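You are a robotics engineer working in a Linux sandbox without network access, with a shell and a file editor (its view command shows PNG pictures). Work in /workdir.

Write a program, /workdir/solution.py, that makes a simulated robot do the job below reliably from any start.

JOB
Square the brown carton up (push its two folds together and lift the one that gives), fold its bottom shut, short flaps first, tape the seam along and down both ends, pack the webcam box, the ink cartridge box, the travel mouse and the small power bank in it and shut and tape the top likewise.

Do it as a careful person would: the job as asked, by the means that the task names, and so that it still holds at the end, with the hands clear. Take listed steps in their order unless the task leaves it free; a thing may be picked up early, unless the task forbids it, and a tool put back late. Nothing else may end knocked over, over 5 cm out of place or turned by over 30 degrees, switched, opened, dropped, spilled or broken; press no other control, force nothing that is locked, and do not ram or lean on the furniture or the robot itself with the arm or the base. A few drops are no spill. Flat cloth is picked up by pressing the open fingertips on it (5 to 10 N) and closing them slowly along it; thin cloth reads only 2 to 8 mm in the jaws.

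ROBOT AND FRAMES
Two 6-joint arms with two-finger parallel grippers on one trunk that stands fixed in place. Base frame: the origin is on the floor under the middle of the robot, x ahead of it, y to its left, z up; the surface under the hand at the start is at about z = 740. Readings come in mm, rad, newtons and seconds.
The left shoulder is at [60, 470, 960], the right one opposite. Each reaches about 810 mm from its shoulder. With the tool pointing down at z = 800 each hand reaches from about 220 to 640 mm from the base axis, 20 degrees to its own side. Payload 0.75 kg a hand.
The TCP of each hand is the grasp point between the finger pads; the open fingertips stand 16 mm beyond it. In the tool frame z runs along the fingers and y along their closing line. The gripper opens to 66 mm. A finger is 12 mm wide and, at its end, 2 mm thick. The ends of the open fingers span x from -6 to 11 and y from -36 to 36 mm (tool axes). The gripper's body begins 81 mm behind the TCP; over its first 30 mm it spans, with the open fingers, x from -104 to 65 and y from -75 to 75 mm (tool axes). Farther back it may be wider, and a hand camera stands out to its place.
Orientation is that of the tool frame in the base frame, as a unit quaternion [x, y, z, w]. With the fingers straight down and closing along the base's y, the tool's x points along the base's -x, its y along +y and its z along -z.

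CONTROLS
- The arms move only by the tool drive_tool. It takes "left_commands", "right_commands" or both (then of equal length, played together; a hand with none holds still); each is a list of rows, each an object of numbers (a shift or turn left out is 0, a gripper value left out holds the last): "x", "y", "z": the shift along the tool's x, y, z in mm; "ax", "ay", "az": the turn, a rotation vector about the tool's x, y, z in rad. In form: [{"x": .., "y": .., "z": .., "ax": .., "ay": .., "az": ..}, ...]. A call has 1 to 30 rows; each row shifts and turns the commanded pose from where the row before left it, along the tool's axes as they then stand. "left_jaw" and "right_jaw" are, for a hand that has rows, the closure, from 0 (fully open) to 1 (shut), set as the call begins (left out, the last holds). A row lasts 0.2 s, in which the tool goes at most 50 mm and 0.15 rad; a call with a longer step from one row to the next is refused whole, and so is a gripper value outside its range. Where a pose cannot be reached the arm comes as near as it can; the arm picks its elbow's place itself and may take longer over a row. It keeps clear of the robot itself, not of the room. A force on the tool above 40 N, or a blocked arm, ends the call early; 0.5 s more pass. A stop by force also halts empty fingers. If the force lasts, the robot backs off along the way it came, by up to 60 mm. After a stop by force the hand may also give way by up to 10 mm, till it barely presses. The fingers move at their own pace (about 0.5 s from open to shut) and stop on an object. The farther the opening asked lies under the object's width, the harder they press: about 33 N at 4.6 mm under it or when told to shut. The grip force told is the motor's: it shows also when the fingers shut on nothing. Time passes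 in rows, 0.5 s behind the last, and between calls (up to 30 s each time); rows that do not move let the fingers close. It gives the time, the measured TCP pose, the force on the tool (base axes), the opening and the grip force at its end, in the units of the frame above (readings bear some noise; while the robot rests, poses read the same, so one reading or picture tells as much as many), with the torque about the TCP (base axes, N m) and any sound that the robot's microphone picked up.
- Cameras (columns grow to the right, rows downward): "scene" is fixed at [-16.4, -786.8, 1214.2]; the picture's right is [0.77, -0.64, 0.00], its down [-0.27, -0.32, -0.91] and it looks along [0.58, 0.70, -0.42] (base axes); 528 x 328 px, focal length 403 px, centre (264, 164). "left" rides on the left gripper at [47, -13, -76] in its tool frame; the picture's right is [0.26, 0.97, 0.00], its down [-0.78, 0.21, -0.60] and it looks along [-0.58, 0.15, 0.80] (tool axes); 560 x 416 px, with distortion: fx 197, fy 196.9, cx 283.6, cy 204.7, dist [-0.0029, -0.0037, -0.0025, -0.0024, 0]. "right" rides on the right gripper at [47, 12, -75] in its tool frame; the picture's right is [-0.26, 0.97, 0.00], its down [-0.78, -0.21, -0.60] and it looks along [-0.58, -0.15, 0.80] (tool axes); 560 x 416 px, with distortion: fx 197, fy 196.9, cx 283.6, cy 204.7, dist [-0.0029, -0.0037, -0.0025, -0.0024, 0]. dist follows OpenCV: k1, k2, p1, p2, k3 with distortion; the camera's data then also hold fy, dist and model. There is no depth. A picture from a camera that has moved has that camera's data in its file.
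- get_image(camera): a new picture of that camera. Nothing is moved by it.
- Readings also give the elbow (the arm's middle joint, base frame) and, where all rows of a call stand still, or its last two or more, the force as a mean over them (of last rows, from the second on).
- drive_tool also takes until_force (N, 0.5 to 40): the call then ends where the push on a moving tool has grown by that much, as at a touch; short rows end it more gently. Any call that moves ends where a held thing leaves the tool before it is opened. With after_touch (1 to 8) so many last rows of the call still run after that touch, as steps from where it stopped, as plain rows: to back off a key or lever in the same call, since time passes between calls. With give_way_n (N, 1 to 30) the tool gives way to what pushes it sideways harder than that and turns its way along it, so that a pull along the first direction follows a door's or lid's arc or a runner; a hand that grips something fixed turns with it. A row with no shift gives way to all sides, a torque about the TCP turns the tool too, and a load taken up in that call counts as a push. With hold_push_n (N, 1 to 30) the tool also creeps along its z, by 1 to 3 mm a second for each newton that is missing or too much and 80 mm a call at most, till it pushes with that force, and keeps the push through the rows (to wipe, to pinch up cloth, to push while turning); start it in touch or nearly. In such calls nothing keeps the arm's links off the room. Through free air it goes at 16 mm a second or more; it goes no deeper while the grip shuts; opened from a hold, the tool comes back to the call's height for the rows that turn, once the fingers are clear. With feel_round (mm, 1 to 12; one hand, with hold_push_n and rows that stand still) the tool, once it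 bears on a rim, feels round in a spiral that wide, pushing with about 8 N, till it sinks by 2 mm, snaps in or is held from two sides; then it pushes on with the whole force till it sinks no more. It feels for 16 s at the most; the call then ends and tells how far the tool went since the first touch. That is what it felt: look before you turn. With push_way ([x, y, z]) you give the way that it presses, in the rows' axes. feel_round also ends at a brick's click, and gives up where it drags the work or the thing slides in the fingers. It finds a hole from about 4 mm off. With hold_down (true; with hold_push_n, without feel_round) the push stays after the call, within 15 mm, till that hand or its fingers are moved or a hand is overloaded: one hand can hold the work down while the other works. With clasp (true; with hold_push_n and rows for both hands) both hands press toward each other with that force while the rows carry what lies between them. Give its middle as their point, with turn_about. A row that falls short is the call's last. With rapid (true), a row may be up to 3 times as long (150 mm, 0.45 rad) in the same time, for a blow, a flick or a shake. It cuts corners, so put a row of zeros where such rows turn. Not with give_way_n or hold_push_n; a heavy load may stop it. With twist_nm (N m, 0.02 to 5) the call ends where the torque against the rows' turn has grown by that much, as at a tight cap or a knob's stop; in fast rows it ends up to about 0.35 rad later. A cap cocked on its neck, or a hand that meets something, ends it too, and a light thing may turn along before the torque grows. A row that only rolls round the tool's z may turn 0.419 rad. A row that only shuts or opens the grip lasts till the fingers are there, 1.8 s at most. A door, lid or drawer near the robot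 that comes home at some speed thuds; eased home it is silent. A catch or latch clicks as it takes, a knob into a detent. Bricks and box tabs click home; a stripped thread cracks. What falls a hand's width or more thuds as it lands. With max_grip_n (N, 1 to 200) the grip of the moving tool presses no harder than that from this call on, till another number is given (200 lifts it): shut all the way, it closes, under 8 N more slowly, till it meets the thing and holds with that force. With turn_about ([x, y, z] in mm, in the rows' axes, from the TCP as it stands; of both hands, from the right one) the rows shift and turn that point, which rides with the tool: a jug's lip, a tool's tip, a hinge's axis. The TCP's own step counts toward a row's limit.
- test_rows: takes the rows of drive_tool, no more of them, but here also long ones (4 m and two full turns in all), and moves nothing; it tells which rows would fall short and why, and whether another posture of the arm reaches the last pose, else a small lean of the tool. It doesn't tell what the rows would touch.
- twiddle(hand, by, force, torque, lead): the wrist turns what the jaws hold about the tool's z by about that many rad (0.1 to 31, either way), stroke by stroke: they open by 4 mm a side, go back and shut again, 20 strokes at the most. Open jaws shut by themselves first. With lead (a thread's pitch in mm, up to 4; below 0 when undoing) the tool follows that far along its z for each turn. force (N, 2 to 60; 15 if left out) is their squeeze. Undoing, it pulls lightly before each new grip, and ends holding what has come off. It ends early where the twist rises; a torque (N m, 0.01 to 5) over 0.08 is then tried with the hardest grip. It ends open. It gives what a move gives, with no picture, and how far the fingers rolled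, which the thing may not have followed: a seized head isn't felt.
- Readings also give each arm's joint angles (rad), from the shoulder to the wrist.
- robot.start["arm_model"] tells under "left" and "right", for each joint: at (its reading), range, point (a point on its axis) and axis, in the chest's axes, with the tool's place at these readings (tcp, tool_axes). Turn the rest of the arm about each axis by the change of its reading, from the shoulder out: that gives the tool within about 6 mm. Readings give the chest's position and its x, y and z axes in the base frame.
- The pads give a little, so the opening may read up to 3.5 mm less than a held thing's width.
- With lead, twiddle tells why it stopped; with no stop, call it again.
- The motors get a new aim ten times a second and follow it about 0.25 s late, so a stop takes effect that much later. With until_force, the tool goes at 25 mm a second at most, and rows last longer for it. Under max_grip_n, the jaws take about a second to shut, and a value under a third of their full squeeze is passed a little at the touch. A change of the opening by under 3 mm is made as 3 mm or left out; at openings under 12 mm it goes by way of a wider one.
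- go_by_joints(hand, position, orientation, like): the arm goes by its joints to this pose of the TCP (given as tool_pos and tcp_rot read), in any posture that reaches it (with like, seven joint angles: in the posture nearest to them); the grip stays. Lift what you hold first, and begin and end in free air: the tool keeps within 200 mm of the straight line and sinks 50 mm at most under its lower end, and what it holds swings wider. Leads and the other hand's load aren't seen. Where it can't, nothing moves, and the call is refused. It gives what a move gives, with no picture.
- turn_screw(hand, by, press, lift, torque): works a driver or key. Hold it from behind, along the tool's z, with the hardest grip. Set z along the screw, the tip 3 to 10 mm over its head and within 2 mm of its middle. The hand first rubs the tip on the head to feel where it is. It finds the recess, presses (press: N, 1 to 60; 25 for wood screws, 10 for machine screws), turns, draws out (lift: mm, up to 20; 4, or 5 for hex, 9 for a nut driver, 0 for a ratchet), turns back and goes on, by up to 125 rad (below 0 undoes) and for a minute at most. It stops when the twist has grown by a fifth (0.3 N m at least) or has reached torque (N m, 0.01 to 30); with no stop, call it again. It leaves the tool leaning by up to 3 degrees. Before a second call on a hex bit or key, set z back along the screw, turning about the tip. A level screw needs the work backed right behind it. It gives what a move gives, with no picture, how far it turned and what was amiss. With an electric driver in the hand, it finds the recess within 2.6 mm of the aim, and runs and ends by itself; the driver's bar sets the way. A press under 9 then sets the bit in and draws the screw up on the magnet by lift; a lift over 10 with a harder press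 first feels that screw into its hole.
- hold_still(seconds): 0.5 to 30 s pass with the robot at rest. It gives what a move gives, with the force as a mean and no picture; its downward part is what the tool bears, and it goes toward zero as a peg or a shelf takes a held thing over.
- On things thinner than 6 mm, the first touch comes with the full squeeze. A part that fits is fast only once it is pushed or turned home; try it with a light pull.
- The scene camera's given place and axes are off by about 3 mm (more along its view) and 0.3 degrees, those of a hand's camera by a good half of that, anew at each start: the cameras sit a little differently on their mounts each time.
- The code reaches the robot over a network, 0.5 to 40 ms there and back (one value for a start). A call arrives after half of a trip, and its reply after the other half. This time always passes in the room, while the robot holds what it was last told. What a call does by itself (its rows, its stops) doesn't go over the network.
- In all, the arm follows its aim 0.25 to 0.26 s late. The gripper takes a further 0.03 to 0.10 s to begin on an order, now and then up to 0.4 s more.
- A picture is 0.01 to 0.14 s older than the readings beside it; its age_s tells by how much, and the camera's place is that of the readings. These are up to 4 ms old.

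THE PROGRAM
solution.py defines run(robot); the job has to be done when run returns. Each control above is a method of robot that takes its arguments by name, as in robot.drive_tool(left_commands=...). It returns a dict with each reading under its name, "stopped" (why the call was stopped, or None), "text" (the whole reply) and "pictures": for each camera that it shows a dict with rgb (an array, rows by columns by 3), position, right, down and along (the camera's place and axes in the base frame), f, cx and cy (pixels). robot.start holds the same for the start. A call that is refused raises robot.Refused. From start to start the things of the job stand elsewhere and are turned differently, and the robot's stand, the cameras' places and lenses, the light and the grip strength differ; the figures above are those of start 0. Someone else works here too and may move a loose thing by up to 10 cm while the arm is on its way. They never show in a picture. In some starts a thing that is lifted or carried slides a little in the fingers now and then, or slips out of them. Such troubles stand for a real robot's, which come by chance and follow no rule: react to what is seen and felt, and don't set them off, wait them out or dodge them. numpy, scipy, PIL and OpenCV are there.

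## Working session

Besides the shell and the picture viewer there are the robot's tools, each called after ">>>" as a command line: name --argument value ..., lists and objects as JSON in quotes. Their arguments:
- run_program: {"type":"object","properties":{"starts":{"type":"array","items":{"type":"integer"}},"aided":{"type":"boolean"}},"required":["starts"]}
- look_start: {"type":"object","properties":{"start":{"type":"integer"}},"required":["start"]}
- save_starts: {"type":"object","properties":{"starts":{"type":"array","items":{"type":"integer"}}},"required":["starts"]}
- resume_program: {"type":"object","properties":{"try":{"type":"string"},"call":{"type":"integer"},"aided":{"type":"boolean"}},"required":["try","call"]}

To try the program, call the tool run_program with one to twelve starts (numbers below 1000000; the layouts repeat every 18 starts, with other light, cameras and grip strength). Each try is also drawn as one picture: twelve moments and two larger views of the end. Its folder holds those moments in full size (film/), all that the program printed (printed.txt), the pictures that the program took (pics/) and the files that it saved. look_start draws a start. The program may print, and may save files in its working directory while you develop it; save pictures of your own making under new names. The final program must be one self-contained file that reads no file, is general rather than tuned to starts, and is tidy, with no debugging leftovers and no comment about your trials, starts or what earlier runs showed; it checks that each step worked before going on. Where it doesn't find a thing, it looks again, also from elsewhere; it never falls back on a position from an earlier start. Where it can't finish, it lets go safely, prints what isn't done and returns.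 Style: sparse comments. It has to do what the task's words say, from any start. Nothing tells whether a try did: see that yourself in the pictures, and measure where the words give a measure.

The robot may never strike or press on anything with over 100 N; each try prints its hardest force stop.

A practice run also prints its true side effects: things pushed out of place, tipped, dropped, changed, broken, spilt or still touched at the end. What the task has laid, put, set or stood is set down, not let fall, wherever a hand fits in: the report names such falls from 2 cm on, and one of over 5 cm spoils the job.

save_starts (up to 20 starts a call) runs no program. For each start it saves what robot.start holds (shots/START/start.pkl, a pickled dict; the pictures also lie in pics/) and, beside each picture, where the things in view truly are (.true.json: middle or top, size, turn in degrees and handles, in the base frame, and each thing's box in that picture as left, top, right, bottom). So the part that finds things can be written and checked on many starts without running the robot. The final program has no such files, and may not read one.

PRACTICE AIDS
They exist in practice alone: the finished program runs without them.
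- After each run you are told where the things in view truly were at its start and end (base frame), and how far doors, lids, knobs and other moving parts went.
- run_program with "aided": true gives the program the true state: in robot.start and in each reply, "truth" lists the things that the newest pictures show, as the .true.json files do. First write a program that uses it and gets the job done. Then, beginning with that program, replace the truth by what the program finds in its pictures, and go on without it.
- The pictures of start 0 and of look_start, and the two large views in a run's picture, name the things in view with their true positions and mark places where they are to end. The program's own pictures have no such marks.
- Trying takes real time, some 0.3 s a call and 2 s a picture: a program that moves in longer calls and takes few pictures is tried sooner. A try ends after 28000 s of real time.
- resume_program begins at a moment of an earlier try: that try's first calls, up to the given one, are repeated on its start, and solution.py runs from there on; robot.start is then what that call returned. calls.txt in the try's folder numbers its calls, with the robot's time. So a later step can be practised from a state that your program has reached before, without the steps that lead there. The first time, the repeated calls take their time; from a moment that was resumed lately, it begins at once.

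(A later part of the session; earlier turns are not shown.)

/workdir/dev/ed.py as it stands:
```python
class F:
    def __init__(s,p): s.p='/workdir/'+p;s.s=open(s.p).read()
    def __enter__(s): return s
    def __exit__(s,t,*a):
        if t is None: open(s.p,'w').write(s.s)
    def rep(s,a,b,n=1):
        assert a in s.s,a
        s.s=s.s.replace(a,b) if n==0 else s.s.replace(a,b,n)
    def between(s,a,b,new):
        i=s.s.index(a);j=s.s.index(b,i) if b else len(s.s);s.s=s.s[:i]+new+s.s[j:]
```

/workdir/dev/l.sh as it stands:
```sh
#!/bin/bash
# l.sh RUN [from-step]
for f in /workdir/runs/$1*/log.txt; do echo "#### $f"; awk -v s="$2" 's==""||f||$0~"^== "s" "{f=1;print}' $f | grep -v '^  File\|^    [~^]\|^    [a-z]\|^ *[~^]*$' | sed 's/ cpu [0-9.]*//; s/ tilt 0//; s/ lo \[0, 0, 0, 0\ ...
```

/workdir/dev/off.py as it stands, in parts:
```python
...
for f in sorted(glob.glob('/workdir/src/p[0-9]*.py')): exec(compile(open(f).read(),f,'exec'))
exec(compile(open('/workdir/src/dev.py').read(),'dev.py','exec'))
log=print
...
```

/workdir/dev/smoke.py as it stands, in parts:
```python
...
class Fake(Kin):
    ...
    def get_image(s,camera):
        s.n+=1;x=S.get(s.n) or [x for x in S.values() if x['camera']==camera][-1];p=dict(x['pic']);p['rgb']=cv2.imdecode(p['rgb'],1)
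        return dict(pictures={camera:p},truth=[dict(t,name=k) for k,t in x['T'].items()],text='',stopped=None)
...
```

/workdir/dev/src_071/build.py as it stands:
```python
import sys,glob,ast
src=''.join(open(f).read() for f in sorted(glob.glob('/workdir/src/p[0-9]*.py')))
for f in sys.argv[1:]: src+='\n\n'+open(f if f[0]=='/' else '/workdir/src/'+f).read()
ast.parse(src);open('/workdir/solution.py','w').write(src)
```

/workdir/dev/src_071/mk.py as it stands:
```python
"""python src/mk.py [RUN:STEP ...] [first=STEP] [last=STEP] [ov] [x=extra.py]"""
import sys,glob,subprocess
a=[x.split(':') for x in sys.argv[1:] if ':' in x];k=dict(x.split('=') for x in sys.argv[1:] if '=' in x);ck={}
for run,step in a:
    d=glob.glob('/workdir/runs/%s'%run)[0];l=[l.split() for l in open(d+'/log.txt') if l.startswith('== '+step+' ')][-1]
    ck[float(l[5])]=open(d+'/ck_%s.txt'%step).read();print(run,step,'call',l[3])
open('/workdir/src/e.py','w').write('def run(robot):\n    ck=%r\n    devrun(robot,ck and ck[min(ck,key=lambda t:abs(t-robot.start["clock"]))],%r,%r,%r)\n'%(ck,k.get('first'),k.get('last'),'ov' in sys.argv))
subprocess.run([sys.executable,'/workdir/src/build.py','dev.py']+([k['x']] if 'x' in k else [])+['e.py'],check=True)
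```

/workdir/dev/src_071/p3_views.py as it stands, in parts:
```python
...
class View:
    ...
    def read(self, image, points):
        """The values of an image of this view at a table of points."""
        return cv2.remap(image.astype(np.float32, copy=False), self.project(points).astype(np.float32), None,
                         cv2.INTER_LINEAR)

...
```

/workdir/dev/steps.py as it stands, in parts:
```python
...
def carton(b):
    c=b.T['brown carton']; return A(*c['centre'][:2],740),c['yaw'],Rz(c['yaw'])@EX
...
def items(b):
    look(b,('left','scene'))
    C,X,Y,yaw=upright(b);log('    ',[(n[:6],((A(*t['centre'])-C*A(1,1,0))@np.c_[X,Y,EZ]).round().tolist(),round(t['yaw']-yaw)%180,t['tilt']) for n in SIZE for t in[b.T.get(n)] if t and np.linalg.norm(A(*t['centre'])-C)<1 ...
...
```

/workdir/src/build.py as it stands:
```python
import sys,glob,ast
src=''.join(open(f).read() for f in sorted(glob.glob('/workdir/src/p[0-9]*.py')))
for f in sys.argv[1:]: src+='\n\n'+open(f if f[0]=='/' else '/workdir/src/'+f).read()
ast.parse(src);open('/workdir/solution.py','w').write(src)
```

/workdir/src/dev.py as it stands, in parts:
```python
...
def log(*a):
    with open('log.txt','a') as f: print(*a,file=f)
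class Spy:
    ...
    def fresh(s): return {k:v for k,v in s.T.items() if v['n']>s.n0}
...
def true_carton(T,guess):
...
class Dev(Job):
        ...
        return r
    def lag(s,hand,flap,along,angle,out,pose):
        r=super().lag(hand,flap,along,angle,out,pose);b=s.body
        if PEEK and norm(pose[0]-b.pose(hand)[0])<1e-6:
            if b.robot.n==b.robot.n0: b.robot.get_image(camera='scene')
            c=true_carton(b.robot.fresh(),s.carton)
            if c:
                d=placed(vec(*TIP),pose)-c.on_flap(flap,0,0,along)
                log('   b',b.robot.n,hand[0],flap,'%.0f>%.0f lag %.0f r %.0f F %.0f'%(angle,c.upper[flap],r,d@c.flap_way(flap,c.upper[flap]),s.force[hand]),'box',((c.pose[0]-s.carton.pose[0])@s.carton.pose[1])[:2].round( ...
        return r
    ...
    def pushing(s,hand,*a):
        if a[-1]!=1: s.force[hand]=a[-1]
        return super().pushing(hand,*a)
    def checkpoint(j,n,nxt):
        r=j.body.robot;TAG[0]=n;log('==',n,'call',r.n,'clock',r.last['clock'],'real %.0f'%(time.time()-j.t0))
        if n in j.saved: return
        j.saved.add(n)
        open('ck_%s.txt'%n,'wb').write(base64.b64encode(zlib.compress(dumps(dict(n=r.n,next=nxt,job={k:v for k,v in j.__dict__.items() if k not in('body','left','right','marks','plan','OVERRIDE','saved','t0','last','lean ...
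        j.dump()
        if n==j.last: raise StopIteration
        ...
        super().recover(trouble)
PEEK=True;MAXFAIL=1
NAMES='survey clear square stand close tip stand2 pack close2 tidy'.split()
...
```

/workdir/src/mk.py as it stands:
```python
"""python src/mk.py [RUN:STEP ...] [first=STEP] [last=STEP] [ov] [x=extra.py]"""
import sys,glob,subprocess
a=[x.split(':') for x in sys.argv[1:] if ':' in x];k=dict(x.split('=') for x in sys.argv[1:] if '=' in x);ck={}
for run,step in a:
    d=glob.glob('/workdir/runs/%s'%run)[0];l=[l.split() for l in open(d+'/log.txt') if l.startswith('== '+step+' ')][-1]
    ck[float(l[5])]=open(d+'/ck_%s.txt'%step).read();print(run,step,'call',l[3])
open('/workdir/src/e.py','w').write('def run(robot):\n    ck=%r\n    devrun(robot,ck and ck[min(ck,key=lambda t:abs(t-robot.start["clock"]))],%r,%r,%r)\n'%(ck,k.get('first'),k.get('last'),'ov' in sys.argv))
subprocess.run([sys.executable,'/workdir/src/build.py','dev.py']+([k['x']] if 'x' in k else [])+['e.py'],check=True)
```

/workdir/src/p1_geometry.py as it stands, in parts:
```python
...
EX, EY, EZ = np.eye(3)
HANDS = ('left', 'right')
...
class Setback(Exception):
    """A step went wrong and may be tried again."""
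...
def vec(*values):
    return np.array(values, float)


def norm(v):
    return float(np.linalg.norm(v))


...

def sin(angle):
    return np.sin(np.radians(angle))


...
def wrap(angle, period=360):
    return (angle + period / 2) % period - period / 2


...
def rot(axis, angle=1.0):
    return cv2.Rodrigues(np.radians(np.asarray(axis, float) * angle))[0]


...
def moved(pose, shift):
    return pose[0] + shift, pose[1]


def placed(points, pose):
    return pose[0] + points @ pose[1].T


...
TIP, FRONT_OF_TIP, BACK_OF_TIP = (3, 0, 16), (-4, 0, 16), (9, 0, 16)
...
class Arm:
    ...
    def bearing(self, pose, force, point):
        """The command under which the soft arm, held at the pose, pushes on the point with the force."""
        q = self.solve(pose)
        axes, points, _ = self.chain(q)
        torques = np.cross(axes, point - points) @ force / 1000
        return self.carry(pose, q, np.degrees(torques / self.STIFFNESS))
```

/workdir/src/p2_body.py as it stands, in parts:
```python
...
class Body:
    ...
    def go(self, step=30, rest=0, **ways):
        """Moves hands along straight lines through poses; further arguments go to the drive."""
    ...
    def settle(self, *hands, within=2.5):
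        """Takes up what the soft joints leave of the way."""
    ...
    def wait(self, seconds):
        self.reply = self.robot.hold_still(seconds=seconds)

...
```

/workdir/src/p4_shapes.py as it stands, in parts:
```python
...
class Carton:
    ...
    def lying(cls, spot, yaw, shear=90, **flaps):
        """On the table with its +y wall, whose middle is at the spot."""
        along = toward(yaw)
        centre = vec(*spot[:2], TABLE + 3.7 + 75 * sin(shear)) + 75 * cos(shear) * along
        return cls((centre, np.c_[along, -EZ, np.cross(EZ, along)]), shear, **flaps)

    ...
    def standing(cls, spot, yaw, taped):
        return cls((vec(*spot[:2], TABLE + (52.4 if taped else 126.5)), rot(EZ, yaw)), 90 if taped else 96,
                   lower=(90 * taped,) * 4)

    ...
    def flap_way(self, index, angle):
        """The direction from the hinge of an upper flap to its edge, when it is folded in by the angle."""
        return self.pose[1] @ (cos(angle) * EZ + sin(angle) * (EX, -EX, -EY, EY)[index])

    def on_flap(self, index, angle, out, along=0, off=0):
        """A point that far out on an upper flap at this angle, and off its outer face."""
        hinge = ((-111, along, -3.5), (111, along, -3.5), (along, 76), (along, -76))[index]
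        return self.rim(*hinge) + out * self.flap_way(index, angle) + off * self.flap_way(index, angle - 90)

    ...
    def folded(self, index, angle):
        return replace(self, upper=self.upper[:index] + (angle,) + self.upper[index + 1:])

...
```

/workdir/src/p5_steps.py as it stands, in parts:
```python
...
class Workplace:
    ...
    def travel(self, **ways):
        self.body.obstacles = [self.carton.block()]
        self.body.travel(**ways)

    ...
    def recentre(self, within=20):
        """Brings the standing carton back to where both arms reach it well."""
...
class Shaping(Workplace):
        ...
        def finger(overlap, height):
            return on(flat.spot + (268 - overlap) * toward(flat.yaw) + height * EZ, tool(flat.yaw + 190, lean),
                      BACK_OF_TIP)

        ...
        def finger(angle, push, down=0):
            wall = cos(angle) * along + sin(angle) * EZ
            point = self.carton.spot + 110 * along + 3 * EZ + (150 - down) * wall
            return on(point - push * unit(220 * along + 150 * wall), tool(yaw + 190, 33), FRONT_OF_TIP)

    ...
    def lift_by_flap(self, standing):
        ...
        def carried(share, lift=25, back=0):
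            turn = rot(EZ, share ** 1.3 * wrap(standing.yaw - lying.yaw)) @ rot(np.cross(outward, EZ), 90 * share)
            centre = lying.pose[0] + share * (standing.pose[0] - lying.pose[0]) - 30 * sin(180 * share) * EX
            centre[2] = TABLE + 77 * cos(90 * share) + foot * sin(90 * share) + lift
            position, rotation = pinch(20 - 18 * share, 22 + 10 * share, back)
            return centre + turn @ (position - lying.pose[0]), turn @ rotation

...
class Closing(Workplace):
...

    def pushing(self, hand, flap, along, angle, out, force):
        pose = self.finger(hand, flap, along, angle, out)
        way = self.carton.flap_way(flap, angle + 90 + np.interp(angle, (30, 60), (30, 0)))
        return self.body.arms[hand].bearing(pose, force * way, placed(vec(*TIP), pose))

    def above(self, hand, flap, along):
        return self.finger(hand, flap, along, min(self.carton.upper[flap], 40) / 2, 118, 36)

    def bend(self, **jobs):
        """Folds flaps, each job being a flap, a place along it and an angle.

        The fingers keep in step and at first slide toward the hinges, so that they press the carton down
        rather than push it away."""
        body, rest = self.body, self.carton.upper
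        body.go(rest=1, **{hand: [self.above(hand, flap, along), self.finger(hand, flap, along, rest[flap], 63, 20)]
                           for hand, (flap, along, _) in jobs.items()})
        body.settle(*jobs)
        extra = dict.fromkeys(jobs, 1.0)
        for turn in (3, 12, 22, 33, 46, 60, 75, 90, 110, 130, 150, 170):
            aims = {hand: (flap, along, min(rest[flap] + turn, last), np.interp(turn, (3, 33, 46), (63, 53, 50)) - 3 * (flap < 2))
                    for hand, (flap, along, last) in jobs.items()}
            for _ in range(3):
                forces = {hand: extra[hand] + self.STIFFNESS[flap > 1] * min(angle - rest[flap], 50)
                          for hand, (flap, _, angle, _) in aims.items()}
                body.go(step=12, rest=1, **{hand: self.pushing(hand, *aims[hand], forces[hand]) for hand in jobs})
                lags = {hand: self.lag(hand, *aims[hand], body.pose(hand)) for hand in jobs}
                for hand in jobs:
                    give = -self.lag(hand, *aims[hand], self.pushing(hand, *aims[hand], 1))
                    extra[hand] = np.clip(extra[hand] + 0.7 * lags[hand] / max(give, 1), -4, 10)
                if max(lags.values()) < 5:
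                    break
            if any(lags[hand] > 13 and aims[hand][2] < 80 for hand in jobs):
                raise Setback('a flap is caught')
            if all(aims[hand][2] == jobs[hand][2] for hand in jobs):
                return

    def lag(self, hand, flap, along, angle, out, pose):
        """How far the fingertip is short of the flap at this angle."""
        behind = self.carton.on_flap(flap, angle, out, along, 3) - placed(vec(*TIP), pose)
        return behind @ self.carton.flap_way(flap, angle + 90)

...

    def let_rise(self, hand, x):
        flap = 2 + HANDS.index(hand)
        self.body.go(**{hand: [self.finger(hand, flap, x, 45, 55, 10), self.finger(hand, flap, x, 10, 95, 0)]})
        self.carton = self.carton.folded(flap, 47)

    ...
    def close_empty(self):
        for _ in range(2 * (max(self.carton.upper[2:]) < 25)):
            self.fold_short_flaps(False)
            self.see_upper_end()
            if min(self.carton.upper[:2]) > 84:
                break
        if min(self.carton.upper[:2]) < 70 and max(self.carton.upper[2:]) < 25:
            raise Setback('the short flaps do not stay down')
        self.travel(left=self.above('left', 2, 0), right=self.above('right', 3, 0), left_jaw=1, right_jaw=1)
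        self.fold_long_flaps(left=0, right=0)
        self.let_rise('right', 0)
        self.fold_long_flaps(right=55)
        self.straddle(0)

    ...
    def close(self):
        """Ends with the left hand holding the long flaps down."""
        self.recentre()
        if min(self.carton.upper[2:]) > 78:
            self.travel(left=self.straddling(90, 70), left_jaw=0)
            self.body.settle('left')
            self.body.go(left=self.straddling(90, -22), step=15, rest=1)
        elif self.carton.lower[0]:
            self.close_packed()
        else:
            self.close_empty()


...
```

```bash
cd /workdir; export OMP_NUM_THREADS=1 OPENBLAS_NUM_THREADS=1; cat > /tmp/e.py <<'EOF'
exec(open('dev/ed.py').read())
with F('src/p5_steps.py') as f:
    f.between("    def pushing(self, hand, flap, along, angle, out, force):","    def let_rise(self, hand, x):",'''    def pushing(self, hand, flap, along, angle, out, force):
        pose = self.finger(hand, flap, along, angle, out)
        return self.body.arms[hand].bearing(pose, force * self.carton.flap_way(flap, angle + 90), placed(vec(*TIP), pose))

    def above(self, hand, flap, along):
        return self.finger(hand, flap, along, min(self.carton.upper[flap], 40) / 2, 118, 36)

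    def miss(self, hand, flap, along, angle, out):
        """The way from the fingertip to its place on the flap."""
        return self.carton.on_flap(flap, angle, out, along, 3) - placed(vec(*TIP), self.body.pose(hand))

    def bend(self, **jobs):
        """Folds flaps, each job being a flap, a place along it and an angle. Flaps folded less than flat end pressed.

        The fingers keep in step and at first slide toward the hinges, so that they press the carton down
        rather than push it away."""
        body, rest = self.body, self.carton.upper
        body.go(rest=1, **{hand: [self.above(hand, flap, along), self.finger(hand, flap, along, rest[flap], 65, 16)]
                           for hand, (flap, along, _) in jobs.items()})
        body.settle(*jobs)
        trim = dict.fromkeys(jobs, np.zeros(3))
        for turn in (3, 12, 22, 33, 46, 60, 75, 90, 110, 130, 145, 165):
            aims = {hand: (flap, along, min(rest[flap] + turn, last), np.interp(turn, (3, 60), (63, 52)) - 4 * (flap < 2))
                    for hand, (flap, along, last) in jobs.items()}
            for _ in range(3):
                body.go(step=12, rest=1, **{
                    hand: moved(self.pushing(hand, *aim, 1 + self.STIFFNESS[aim[0] > 1] * min(aim[2] - rest[aim[0]], 45)),
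                                trim[hand]) for hand, aim in aims.items()})
                misses = {hand: self.miss(hand, *aim) for hand, aim in aims.items()}
                trim = {hand: capped(trim[hand] + 0.7 * misses[hand], 28) for hand in jobs}
                if max(map(norm, misses.values())) < 7:
                    break
            if max(map(norm, misses.values())) > 19:
                raise Setback('a flap is caught')
            if all(aims[hand][2] == jobs[hand][2] for hand in jobs):
                break
        pressing = {hand: moved(self.pushing(hand, flap, along, last + 13, 50, 18), trim[hand] * (1, 1, 0))
                    for hand, (flap, along, last) in jobs.items() if last <= 90}
        if pressing:
            body.go(step=12, rest=1, **pressing)

    def fold_short_flaps(self, hold_far):
        """Bends them in well past flat, since they spring back. The far one may be held down instead."""
        jobs = {'left': (0, -14, 153), 'right': (1, -21, 90) if hold_far else (1, 14, 153)}
        self.travel(left_jaw=1, right_jaw=1, **{hand: self.above(hand, *jobs[hand][:2]) for hand in HANDS})
        self.bend(**jobs)
        self.body.wait(4)
        self.body.go(step=20, **{hand: [self.finger(hand, *jobs[hand][:2], *stage) for stage in ((130, 47), (80, 47), (15, 115))]
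                                 for hand in HANDS[:2 - hold_far]})
        self.carton = replace(self.carton, upper=(90, 90) + self.carton.upper[2:])

    def fold_long_flaps(self, **places):
        self.bend(**{hand: (2 + HANDS.index(hand), x, 78) for hand, x in places.items()})
        for hand in places:
            self.carton = self.carton.folded(2 + HANDS.index(hand), 88)

''')
    f.rep('''        self.travel(left=self.above('left', 2, 0), right=self.above('right', 3, 0), left_jaw=1, right_jaw=1)
        self.fold_long_flaps(left=0, right=0)
''','''        self.recentre()
        self.travel(left=self.above('left', 2, 0), right=self.above('right', 3, 0), left_jaw=1, right_jaw=1)
        lead = self.carton.upper[2] - self.carton.upper[3]
        for hands in [HANDS] if abs(lead) < 25 else zip(HANDS if lead > 0 else HANDS[::-1]):
            self.fold_long_flaps(**dict.fromkeys(hands, 0))
''')
    f.rep('''        self.recentre()
        if min(self.carton.upper[2:]) > 78:''','''        self.recentre(20 if self.carton.lower[0] or min(self.carton.upper[:2]) > 75 else 65)
        if min(self.carton.upper[2:]) > 78:''')
    f.rep('''            turn = rot(EZ, share ** 1.3 * wrap(standing.yaw - lying.yaw)) @ rot(np.cross(outward, EZ), 90 * share)
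            centre = lying.pose[0] + share * (standing.pose[0] - lying.pose[0]) - 30 * sin(180 * share) * EX
''','''            turn = rot(EZ, share ** 1.3 * wrap(standing.yaw - 4 - lying.yaw)) @ rot(np.cross(outward, EZ), 90 * share)
            centre = lying.pose[0] + share * (standing.pose[0] - 10 * EX - lying.pose[0]) - 30 * sin(180 * share) * EX
''')
with F('src/p1_geometry.py') as f:
    f.rep('''def sin(angle):''','''def capped(v, length):
    return v * min(1, length / (norm(v) + 1e-12))


def sin(angle):''')
with F('src/dev.py') as f:
    f.between("    def lag(s,hand","    def checkpoint(j,n,nxt):",'''    def miss(s,hand,flap,along,angle,out):
        r=super().miss(hand,flap,along,angle,out);b=s.body
        if PEEK:
            if b.robot.n==b.robot.n0: b.robot.get_image(camera='scene')
            c=true_carton(b.robot.fresh(),s.carton)
            if c:
                d=placed(vec(*TIP),b.pose(hand))-c.on_flap(flap,0,0,along)
                t='%s%d %.0f>%.0f m%.0f,%.0f r%.0f'%(hand[0],flap,angle,c.upper[flap],r@s.carton.flap_way(flap,angle+90),r@s.carton.flap_way(flap,angle),d@c.flap_way(flap,c.upper[flap]))
                if s.bn==b.robot.n: open('log.txt','a').write('        err '+t+'\\n')
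                else: log('   b',b.robot.n,'box',((c.pose[0]-s.carton.pose[0])@s.carton.pose[1])[:2].round().astype(int),'%.0f sh%.0f'%(c.yaw-s.carton.yaw,c.shear),t)
                s.bn=b.robot.n
        return r
    bn=0
''')
EOF
python /tmp/e.py; python src/mk.py 072_start32:close 072_start18:close 072_start26:close 072_start35:close 071_start17:close2 last=seal; python dev/dry2.py tidy 17 3 2>&1 | tail -8
```

```text
072_start32 close call 176
072_start18 close call 162
072_start26 close call 162
072_start35 close call 155
071_start17 close2 call 562
 fold_long_flaps  t 663 gap  54 r q2<41 q3<112 q4 12..24 q5>21 q6 -25..59 str 543 low 58 jump 9
 take_gun         t 698 gap  37 l q2<35 q3<104 q4 -37..39 q5>24 q6 14..55 str 493 low 80 jump 10 | r q2<46 q3<116 q4 0..22 q5>23 q6 -8..116 str 574 low 14 jump 7
 tape_far_end     t 712 gap  81 r q2<35 q3<85 q4 1..26 q5>50 q6 -40..-10 str 583 low 225 jump 6
 tape_top         t 730 gap  37 l q2<28 q3<111 q4 -33..38 q5>18 q6 13..51 str 448 low 103 jump 11 | r q2<30 q3<82 q4 10..24 q5>44 q6 -37..-18 str 570 low 271 jump 6
 tape_near_end    t 754 gap  91 l q2<37 q3<100 q4 32..38 q5>30 q6 24..38 str 508 low 56 jump 4 | r q2<61 q3<83 q4 -83..16 q5>44 q6 -25..44 str 578 low 55 jump 10
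 check            t 780 gap 147 l q2<25 q3<117 q4 2..33 q5>50 q6 -4..26 str 505 low 206 jump 1 | r q2<43 q3<116 q4 0..47 q5>50 q6 -94..114 str 551 low 10 jump 8
close2            t 783 gap 999 r q2<27 q3<116 q4 2..43 q5>51 q6 -86..-4 str 513 low 221 jump 8
tidy              t 788 gap 999 r q2<24 q3<112 q4 0..2 q5>53 q6 -4..-2 str 542 low 262 jump 5
```

>>> resume_program --try "072_start32" --call 176 --aided true

```text
start 32: the program ran to its end; ended at 389 s after 122 calls; force stops 0; side effects: spares carton back bottom is still touched; spares carton front bottom is still touched; picture: runs/074_start32/film.png
truly, at the start (base frame, mm): brown carton middle [303.0, -128.0, 742.0], turned -91.0 degrees; webcam box middle [599.0, 16.0, 765.0], turned 41.0 degrees; brown carton inside top [259.0, -127.0, 818.0], turned -91.0 degrees; ink cartridge box middle [499.0, 141.0, 764.0], turned 29.0 degrees; travel mouse middle [437.0, 48.0, 756.0], turned -103.0 degrees; small power bank middle [274.0, 110.0, 751.0], turned -91.0 degrees; brown carton front top flap middle [392.0, -130.0, 742.0], turned to 0.0 degrees (shut 90.0, open 0.0); brown carton back top flap middle [389.0, -279.0, 751.0], turned to 0.0 degrees (shut 90.0, open 0.0); brown carton left top flap middle [389.0, -94.0, 748.0], turned to 0.0 degrees (shut 90.0, open 0.0); brown carton back wall middle [300.0, -278.0, 751.0], turned to 178.0 degrees (shut 90.0, open 0.0); brown carton left wall middle [304.0, -93.0, 748.0], turned to 2.0 degrees (shut 90.0, open 0.0); brown carton front bottom flap middle [215.0, -126.0, 742.0], turned to 0.0 degrees (shut 90.0, open 0.0); brown carton back bottom flap middle [211.0, -276.0, 751.0], turned to 0.0 degrees (shut 90.0, open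 0.0); brown carton left bottom flap middle [219.0, -91.0, 748.0], turned to 0.0 degrees (shut 90.0, open 0.0); leaflet middle [768.0, -265.0, 873.0], turned -92.0 degrees; blue tape gun middle [432.0, -560.0, 769.0], turned 34.0 degrees
truly, at the end (base frame, mm): brown carton middle [334.0, -138.0, 866.0], turned -28.0 degrees; webcam box middle [569.0, 158.0, 765.0], turned -65.0 degrees; brown carton inside top [370.0, -71.0, 911.0], turned -28.0 degrees; ink cartridge box middle [428.0, 275.0, 764.0], turned -2.0 degrees; travel mouse middle [312.0, 336.0, 756.0], turned -24.0 degrees; small power bank middle [533.0, 303.0, 751.0], turned 90.0 degrees; brown carton left bottom flap middle [306.0, -37.0, 913.0], turned to 89.5 degrees (shut 90.0, open 0.0); brown carton front bottom flap middle [352.0, -105.0, 919.0], turned to 86.8 degrees (shut 90.0, open 0.0); brown carton back bottom flap middle [390.0, -38.0, 919.0], turned to 87.7 degrees (shut 90.0, open 0.0); brown carton left wall middle [273.0, -18.0, 866.0], turned to 89.2 degrees (shut 90.0, open 0.0); brown carton back wall middle [409.0, -4.0, 866.0], turned to 90.8 degrees (shut 90.0, open 0.0); brown carton right bottom flap middle [436.0, -106.0, 913.0], turned to 89.6 degrees (shut 90.0, open 0.0); brown carton right wall middle [470.0, -124.0, 866.0], turned to 89.2 degrees (shut 90.0, open 0.0); brown carton front top flap middle [335.0, -137.0, 778.0], turned to 3.0 degrees (shut 90.0, open 0.0); brown carton right top flap middle [470.0, -124.0, 782.0], turned to -0.0 degrees (shut 90.0, open 0.0)
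truly, parts that move: brown carton front top flap turns from 90 (shut) to 0 (open) degrees: 0 at the start, -0.2 to 3 on the way, 3 at the end; brown carton back top flap turns from 90 (shut) to 0 (open) degrees: 0 at the start, -1.8 to 4.2 on the way, -1.1 at the end; brown carton left top flap turns from 90 (shut) to 0 (open) degrees: 0 at the start, 0 to 0 on the way, 0 at the end; brown carton back wall turns from 90 (shut) to 0 (open) degrees: 178 at the start, 89.8 to 178 on the way, 90.8 at the end; brown carton left wall turns from 90 (shut) to 0 (open) degrees: 2 at the start, 2 to 90.2 on the way, 89.2 at the end; brown carton front bottom flap turns from 90 (shut) to 0 (open) degrees: 0 at the start, -4.9 to 90.5 on the way, 86.8 at the end; brown carton back bottom flap turns from 90 (shut) to 0 (open) degrees: 0 at the start, -5.2 to 90.4 on the way, 87.7 at the end; brown carton left bottom flap turns from 90 (shut) to 0 (open) degrees: 0 at the start, 0 to 149.1 on the way, 89.5 at the end
```

```bash
cd /workdir; dev/l.sh 074
```

```text
#### /workdir/runs/074_start32/log.txt

== close call 176 clock 282.7 real 0
 180 284s shear q 0.52 [384.9 -54.4 866.5] yaw -20.6 sh 96 up [0,0,0,0]  err [ 1.7 -0.5] -0.4 sh 98 [ 0. -0. -0. 0.]
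 180 284s flaps q 0.52 [384.9 -54.4 866.5] yaw -20.6 sh 96 up [0,-1,1,1]  err [ 1.7 -0.5] -0.4 sh 98 [ 0. -0. -0. 0.]
 b 185 box [-5 0] 1 sh98 l0 3>3 m3,7 r52  err r1 2>4 m0,-3 r62
 b 187 box [-5 -1] 1 sh98 l0 3>4 m1,3 r55  err r1 2>5 m0,-3 r61
 b 189 box [-5 -4] 2 sh99 l0 12>9 m3,1 r57  err r1 11>13 m-0,0 r56
 b 191 box [-4 -5] 2 sh99 l0 22>18 m4,-0 r57  err r1 21>16 m6,-2 r57
 b 193 box [-2 -2] 2 sh98 l0 22>21 m-0,-1 r57  err r1 21>22 m2,-2 r57
 b 195 box [-2 0] 2 sh98 l0 33>31 m-1,-2 r57  err r1 32>36 m-2,-3 r55
 b 197 box [-1 1] 2 sh96 l0 46>45 m-2,-5 r56  err r1 45>50 m-3,-4 r53
 b 199 box [-1 0] 1 sh96 l0 60>55 m2,-7 r56  err r1 59>58 m2,-5 r52
 b 201 box [-1 0] 1 sh96 l0 60>58 m-1,-7 r55  err r1 59>59 m1,-5 r52
 b 203 box [-1 0] 1 sh95 l0 60>59 m-3,-4 r52  err r1 59>61 m-1,-4 r51
 b 205 box [ 1 -1] 1 sh93 l0 75>71 m-0,-1 r48  err r1 74>75 m-2,2 r47
 b 207 box [ 1 -1] 1 sh93 l0 90>97 m-6,4 r42  err r1 89>90 m-3,5 r44
 b 209 box [ 1 -2] 1 sh93 l0 90>96 m-5,5 r42  err r1 89>92 m-5,5 r44
 b 211 box [ 1 -3] 1 sh93 l0 90>92 m-3,5 r42  err r1 89>93 m-5,5 r44
 b 213 box [ 2 -7] 1 sh93 l0 110>98 m8,5 r42  err r1 109>109 m-4,5 r45
 b 215 box [ 2 -6] 1 sh93 l0 110>113 m-2,3 r43  err r1 109>108 m-3,3 r46
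 b 217 box [ 2 -4] 1 sh93 l0 110>118 m-5,2 r44  err r1 109>104 m1,2 r48
 b 219 box [1 1] 1 sh93 l0 130>136 m-2,1 r45  err r1 129>112 m9,5 r46
 b 221 box [2 0] 1 sh93 l0 130>136 m-2,1 r45  err r1 129>122 m1,2 r47
 b 223 box [ 2 -1] 1 sh93 l0 145>148 m1,0 r46  err r1 144>134 m3,-0 r50
 b 225 box [-1 -2] 1 sh94 l0 153>149 m5,3 r46  err r1 153>146 m2,-1 r49
 231 324s shear q 0.47 [381.6 -56.1 866.5] yaw -22.1 sh 90 up [90,90,1,1]  err [ 1.1 -0.1] -1.3 sh 93 [95. 95. -1. -1.]
 231 324s flaps q 0.52 [382. -55.6 866.5] yaw -21.9 sh 90 up [91,97,-1,-1]  err [1.5 0.3] -1.0 sh 93 [95. 95. -1. -1.]
 241 341s locate q 0.51 [377.8 -67. 866.5] yaw -29.2 sh 90 up [91,97,-1,-1]  err [ 1.8 -1. ] -0.9
 b 246 box [-3 -6] 2 sh92 l2 2>2 m-2,5 r58  err r3 2>2 m5,5 r58
 b 248 box [-2 -5] 1 sh92 l2 2>3 m-2,2 r60  err r3 2>3 m3,2 r61
 b 250 box [-1 -4] 1 sh92 l2 11>9 m2,2 r59  err r3 11>11 m2,1 r61
 b 252 box [-2 -3] 1 sh92 l2 21>20 m0,2 r56  err r3 21>22 m-0,2 r58
 b 254 box [-4 -3] 1 sh90 l2 32>39 m-8,-1 r56  err r3 32>34 m-1,1 r58
 b 256 box [-5 -4] 1 sh90 l2 32>39 m-9,-1 r56  err r3 32>34 m-1,1 r58
 b 258 box [-5 -3] 1 sh90 l2 32>38 m-8,-4 r59  err r3 32>34 m-1,1 r58
 b 260 box [-4 -3] 1 sh90 l2 45>46 m-3,-6 r59  err r3 45>44 m1,-1 r58
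 b 262 box [-4 -3] 1 sh90 l2 45>48 m-5,-6 r59  err r3 45>44 m0,-2 r58
 b 264 box [-4 -2] 1 sh90 l2 45>50 m-6,-6 r59  err r3 45>44 m-0,-2 r58
 b 266 box [-4 -2] 1 sh90 l2 59>60 m-3,-4 r55  err r3 59>56 m2,-4 r58
 b 268 box [-5 -2] 1 sh90 l2 74>74 m-2,3 r47  err r3 74>72 m-0,-1 r55
 b 270 box [-4 -3] 1 sh90 l2 78>78 m-3,3 r46  err r3 78>77 m-1,-1 r55
 b 276 box [-4 -4] 1 sh91 r3 50>52 m-3,7 r58
 b 278 box [-4 -4] 1 sh91 r3 50>52 m-3,3 r62
 b 280 box [-4 -4] 1 sh91 r3 59>58 m-1,2 r62
 b 282 box [-3 -4] 1 sh91 r3 69>67 m0,-1 r62
 b 284 box [-3 -4] 1 sh91 r3 78>76 m-1,-2 r62
 290 378s flaps q 0.68 [378.7 -68.3 866.5] yaw -28.3 sh 90 up [91,97,52,93]  err [ 4.7 -1.9] -0.4 sh 91 [93. 92. 53. 90.]
 298 389s flaps q 0.77 [373. -71.7 866.5] yaw -29.0 sh 90 up [90,90,88,86]  err [ 1.6 -0.7] -0.7 sh 91 [90. 90. 88. 87.]
== seal call 298 clock 389.1 real 206
end call 298 clock 389.1 real 206
```

```bash
cd /workdir; export OMP_NUM_THREADS=1 OPENBLAS_NUM_THREADS=1; nproc; sed -i 's/^PEEK=True;MAXFAIL=1/PEEK=True;MAXFAIL=4/' src/dev.py; python src/mk.py ov
```

```text
1
```

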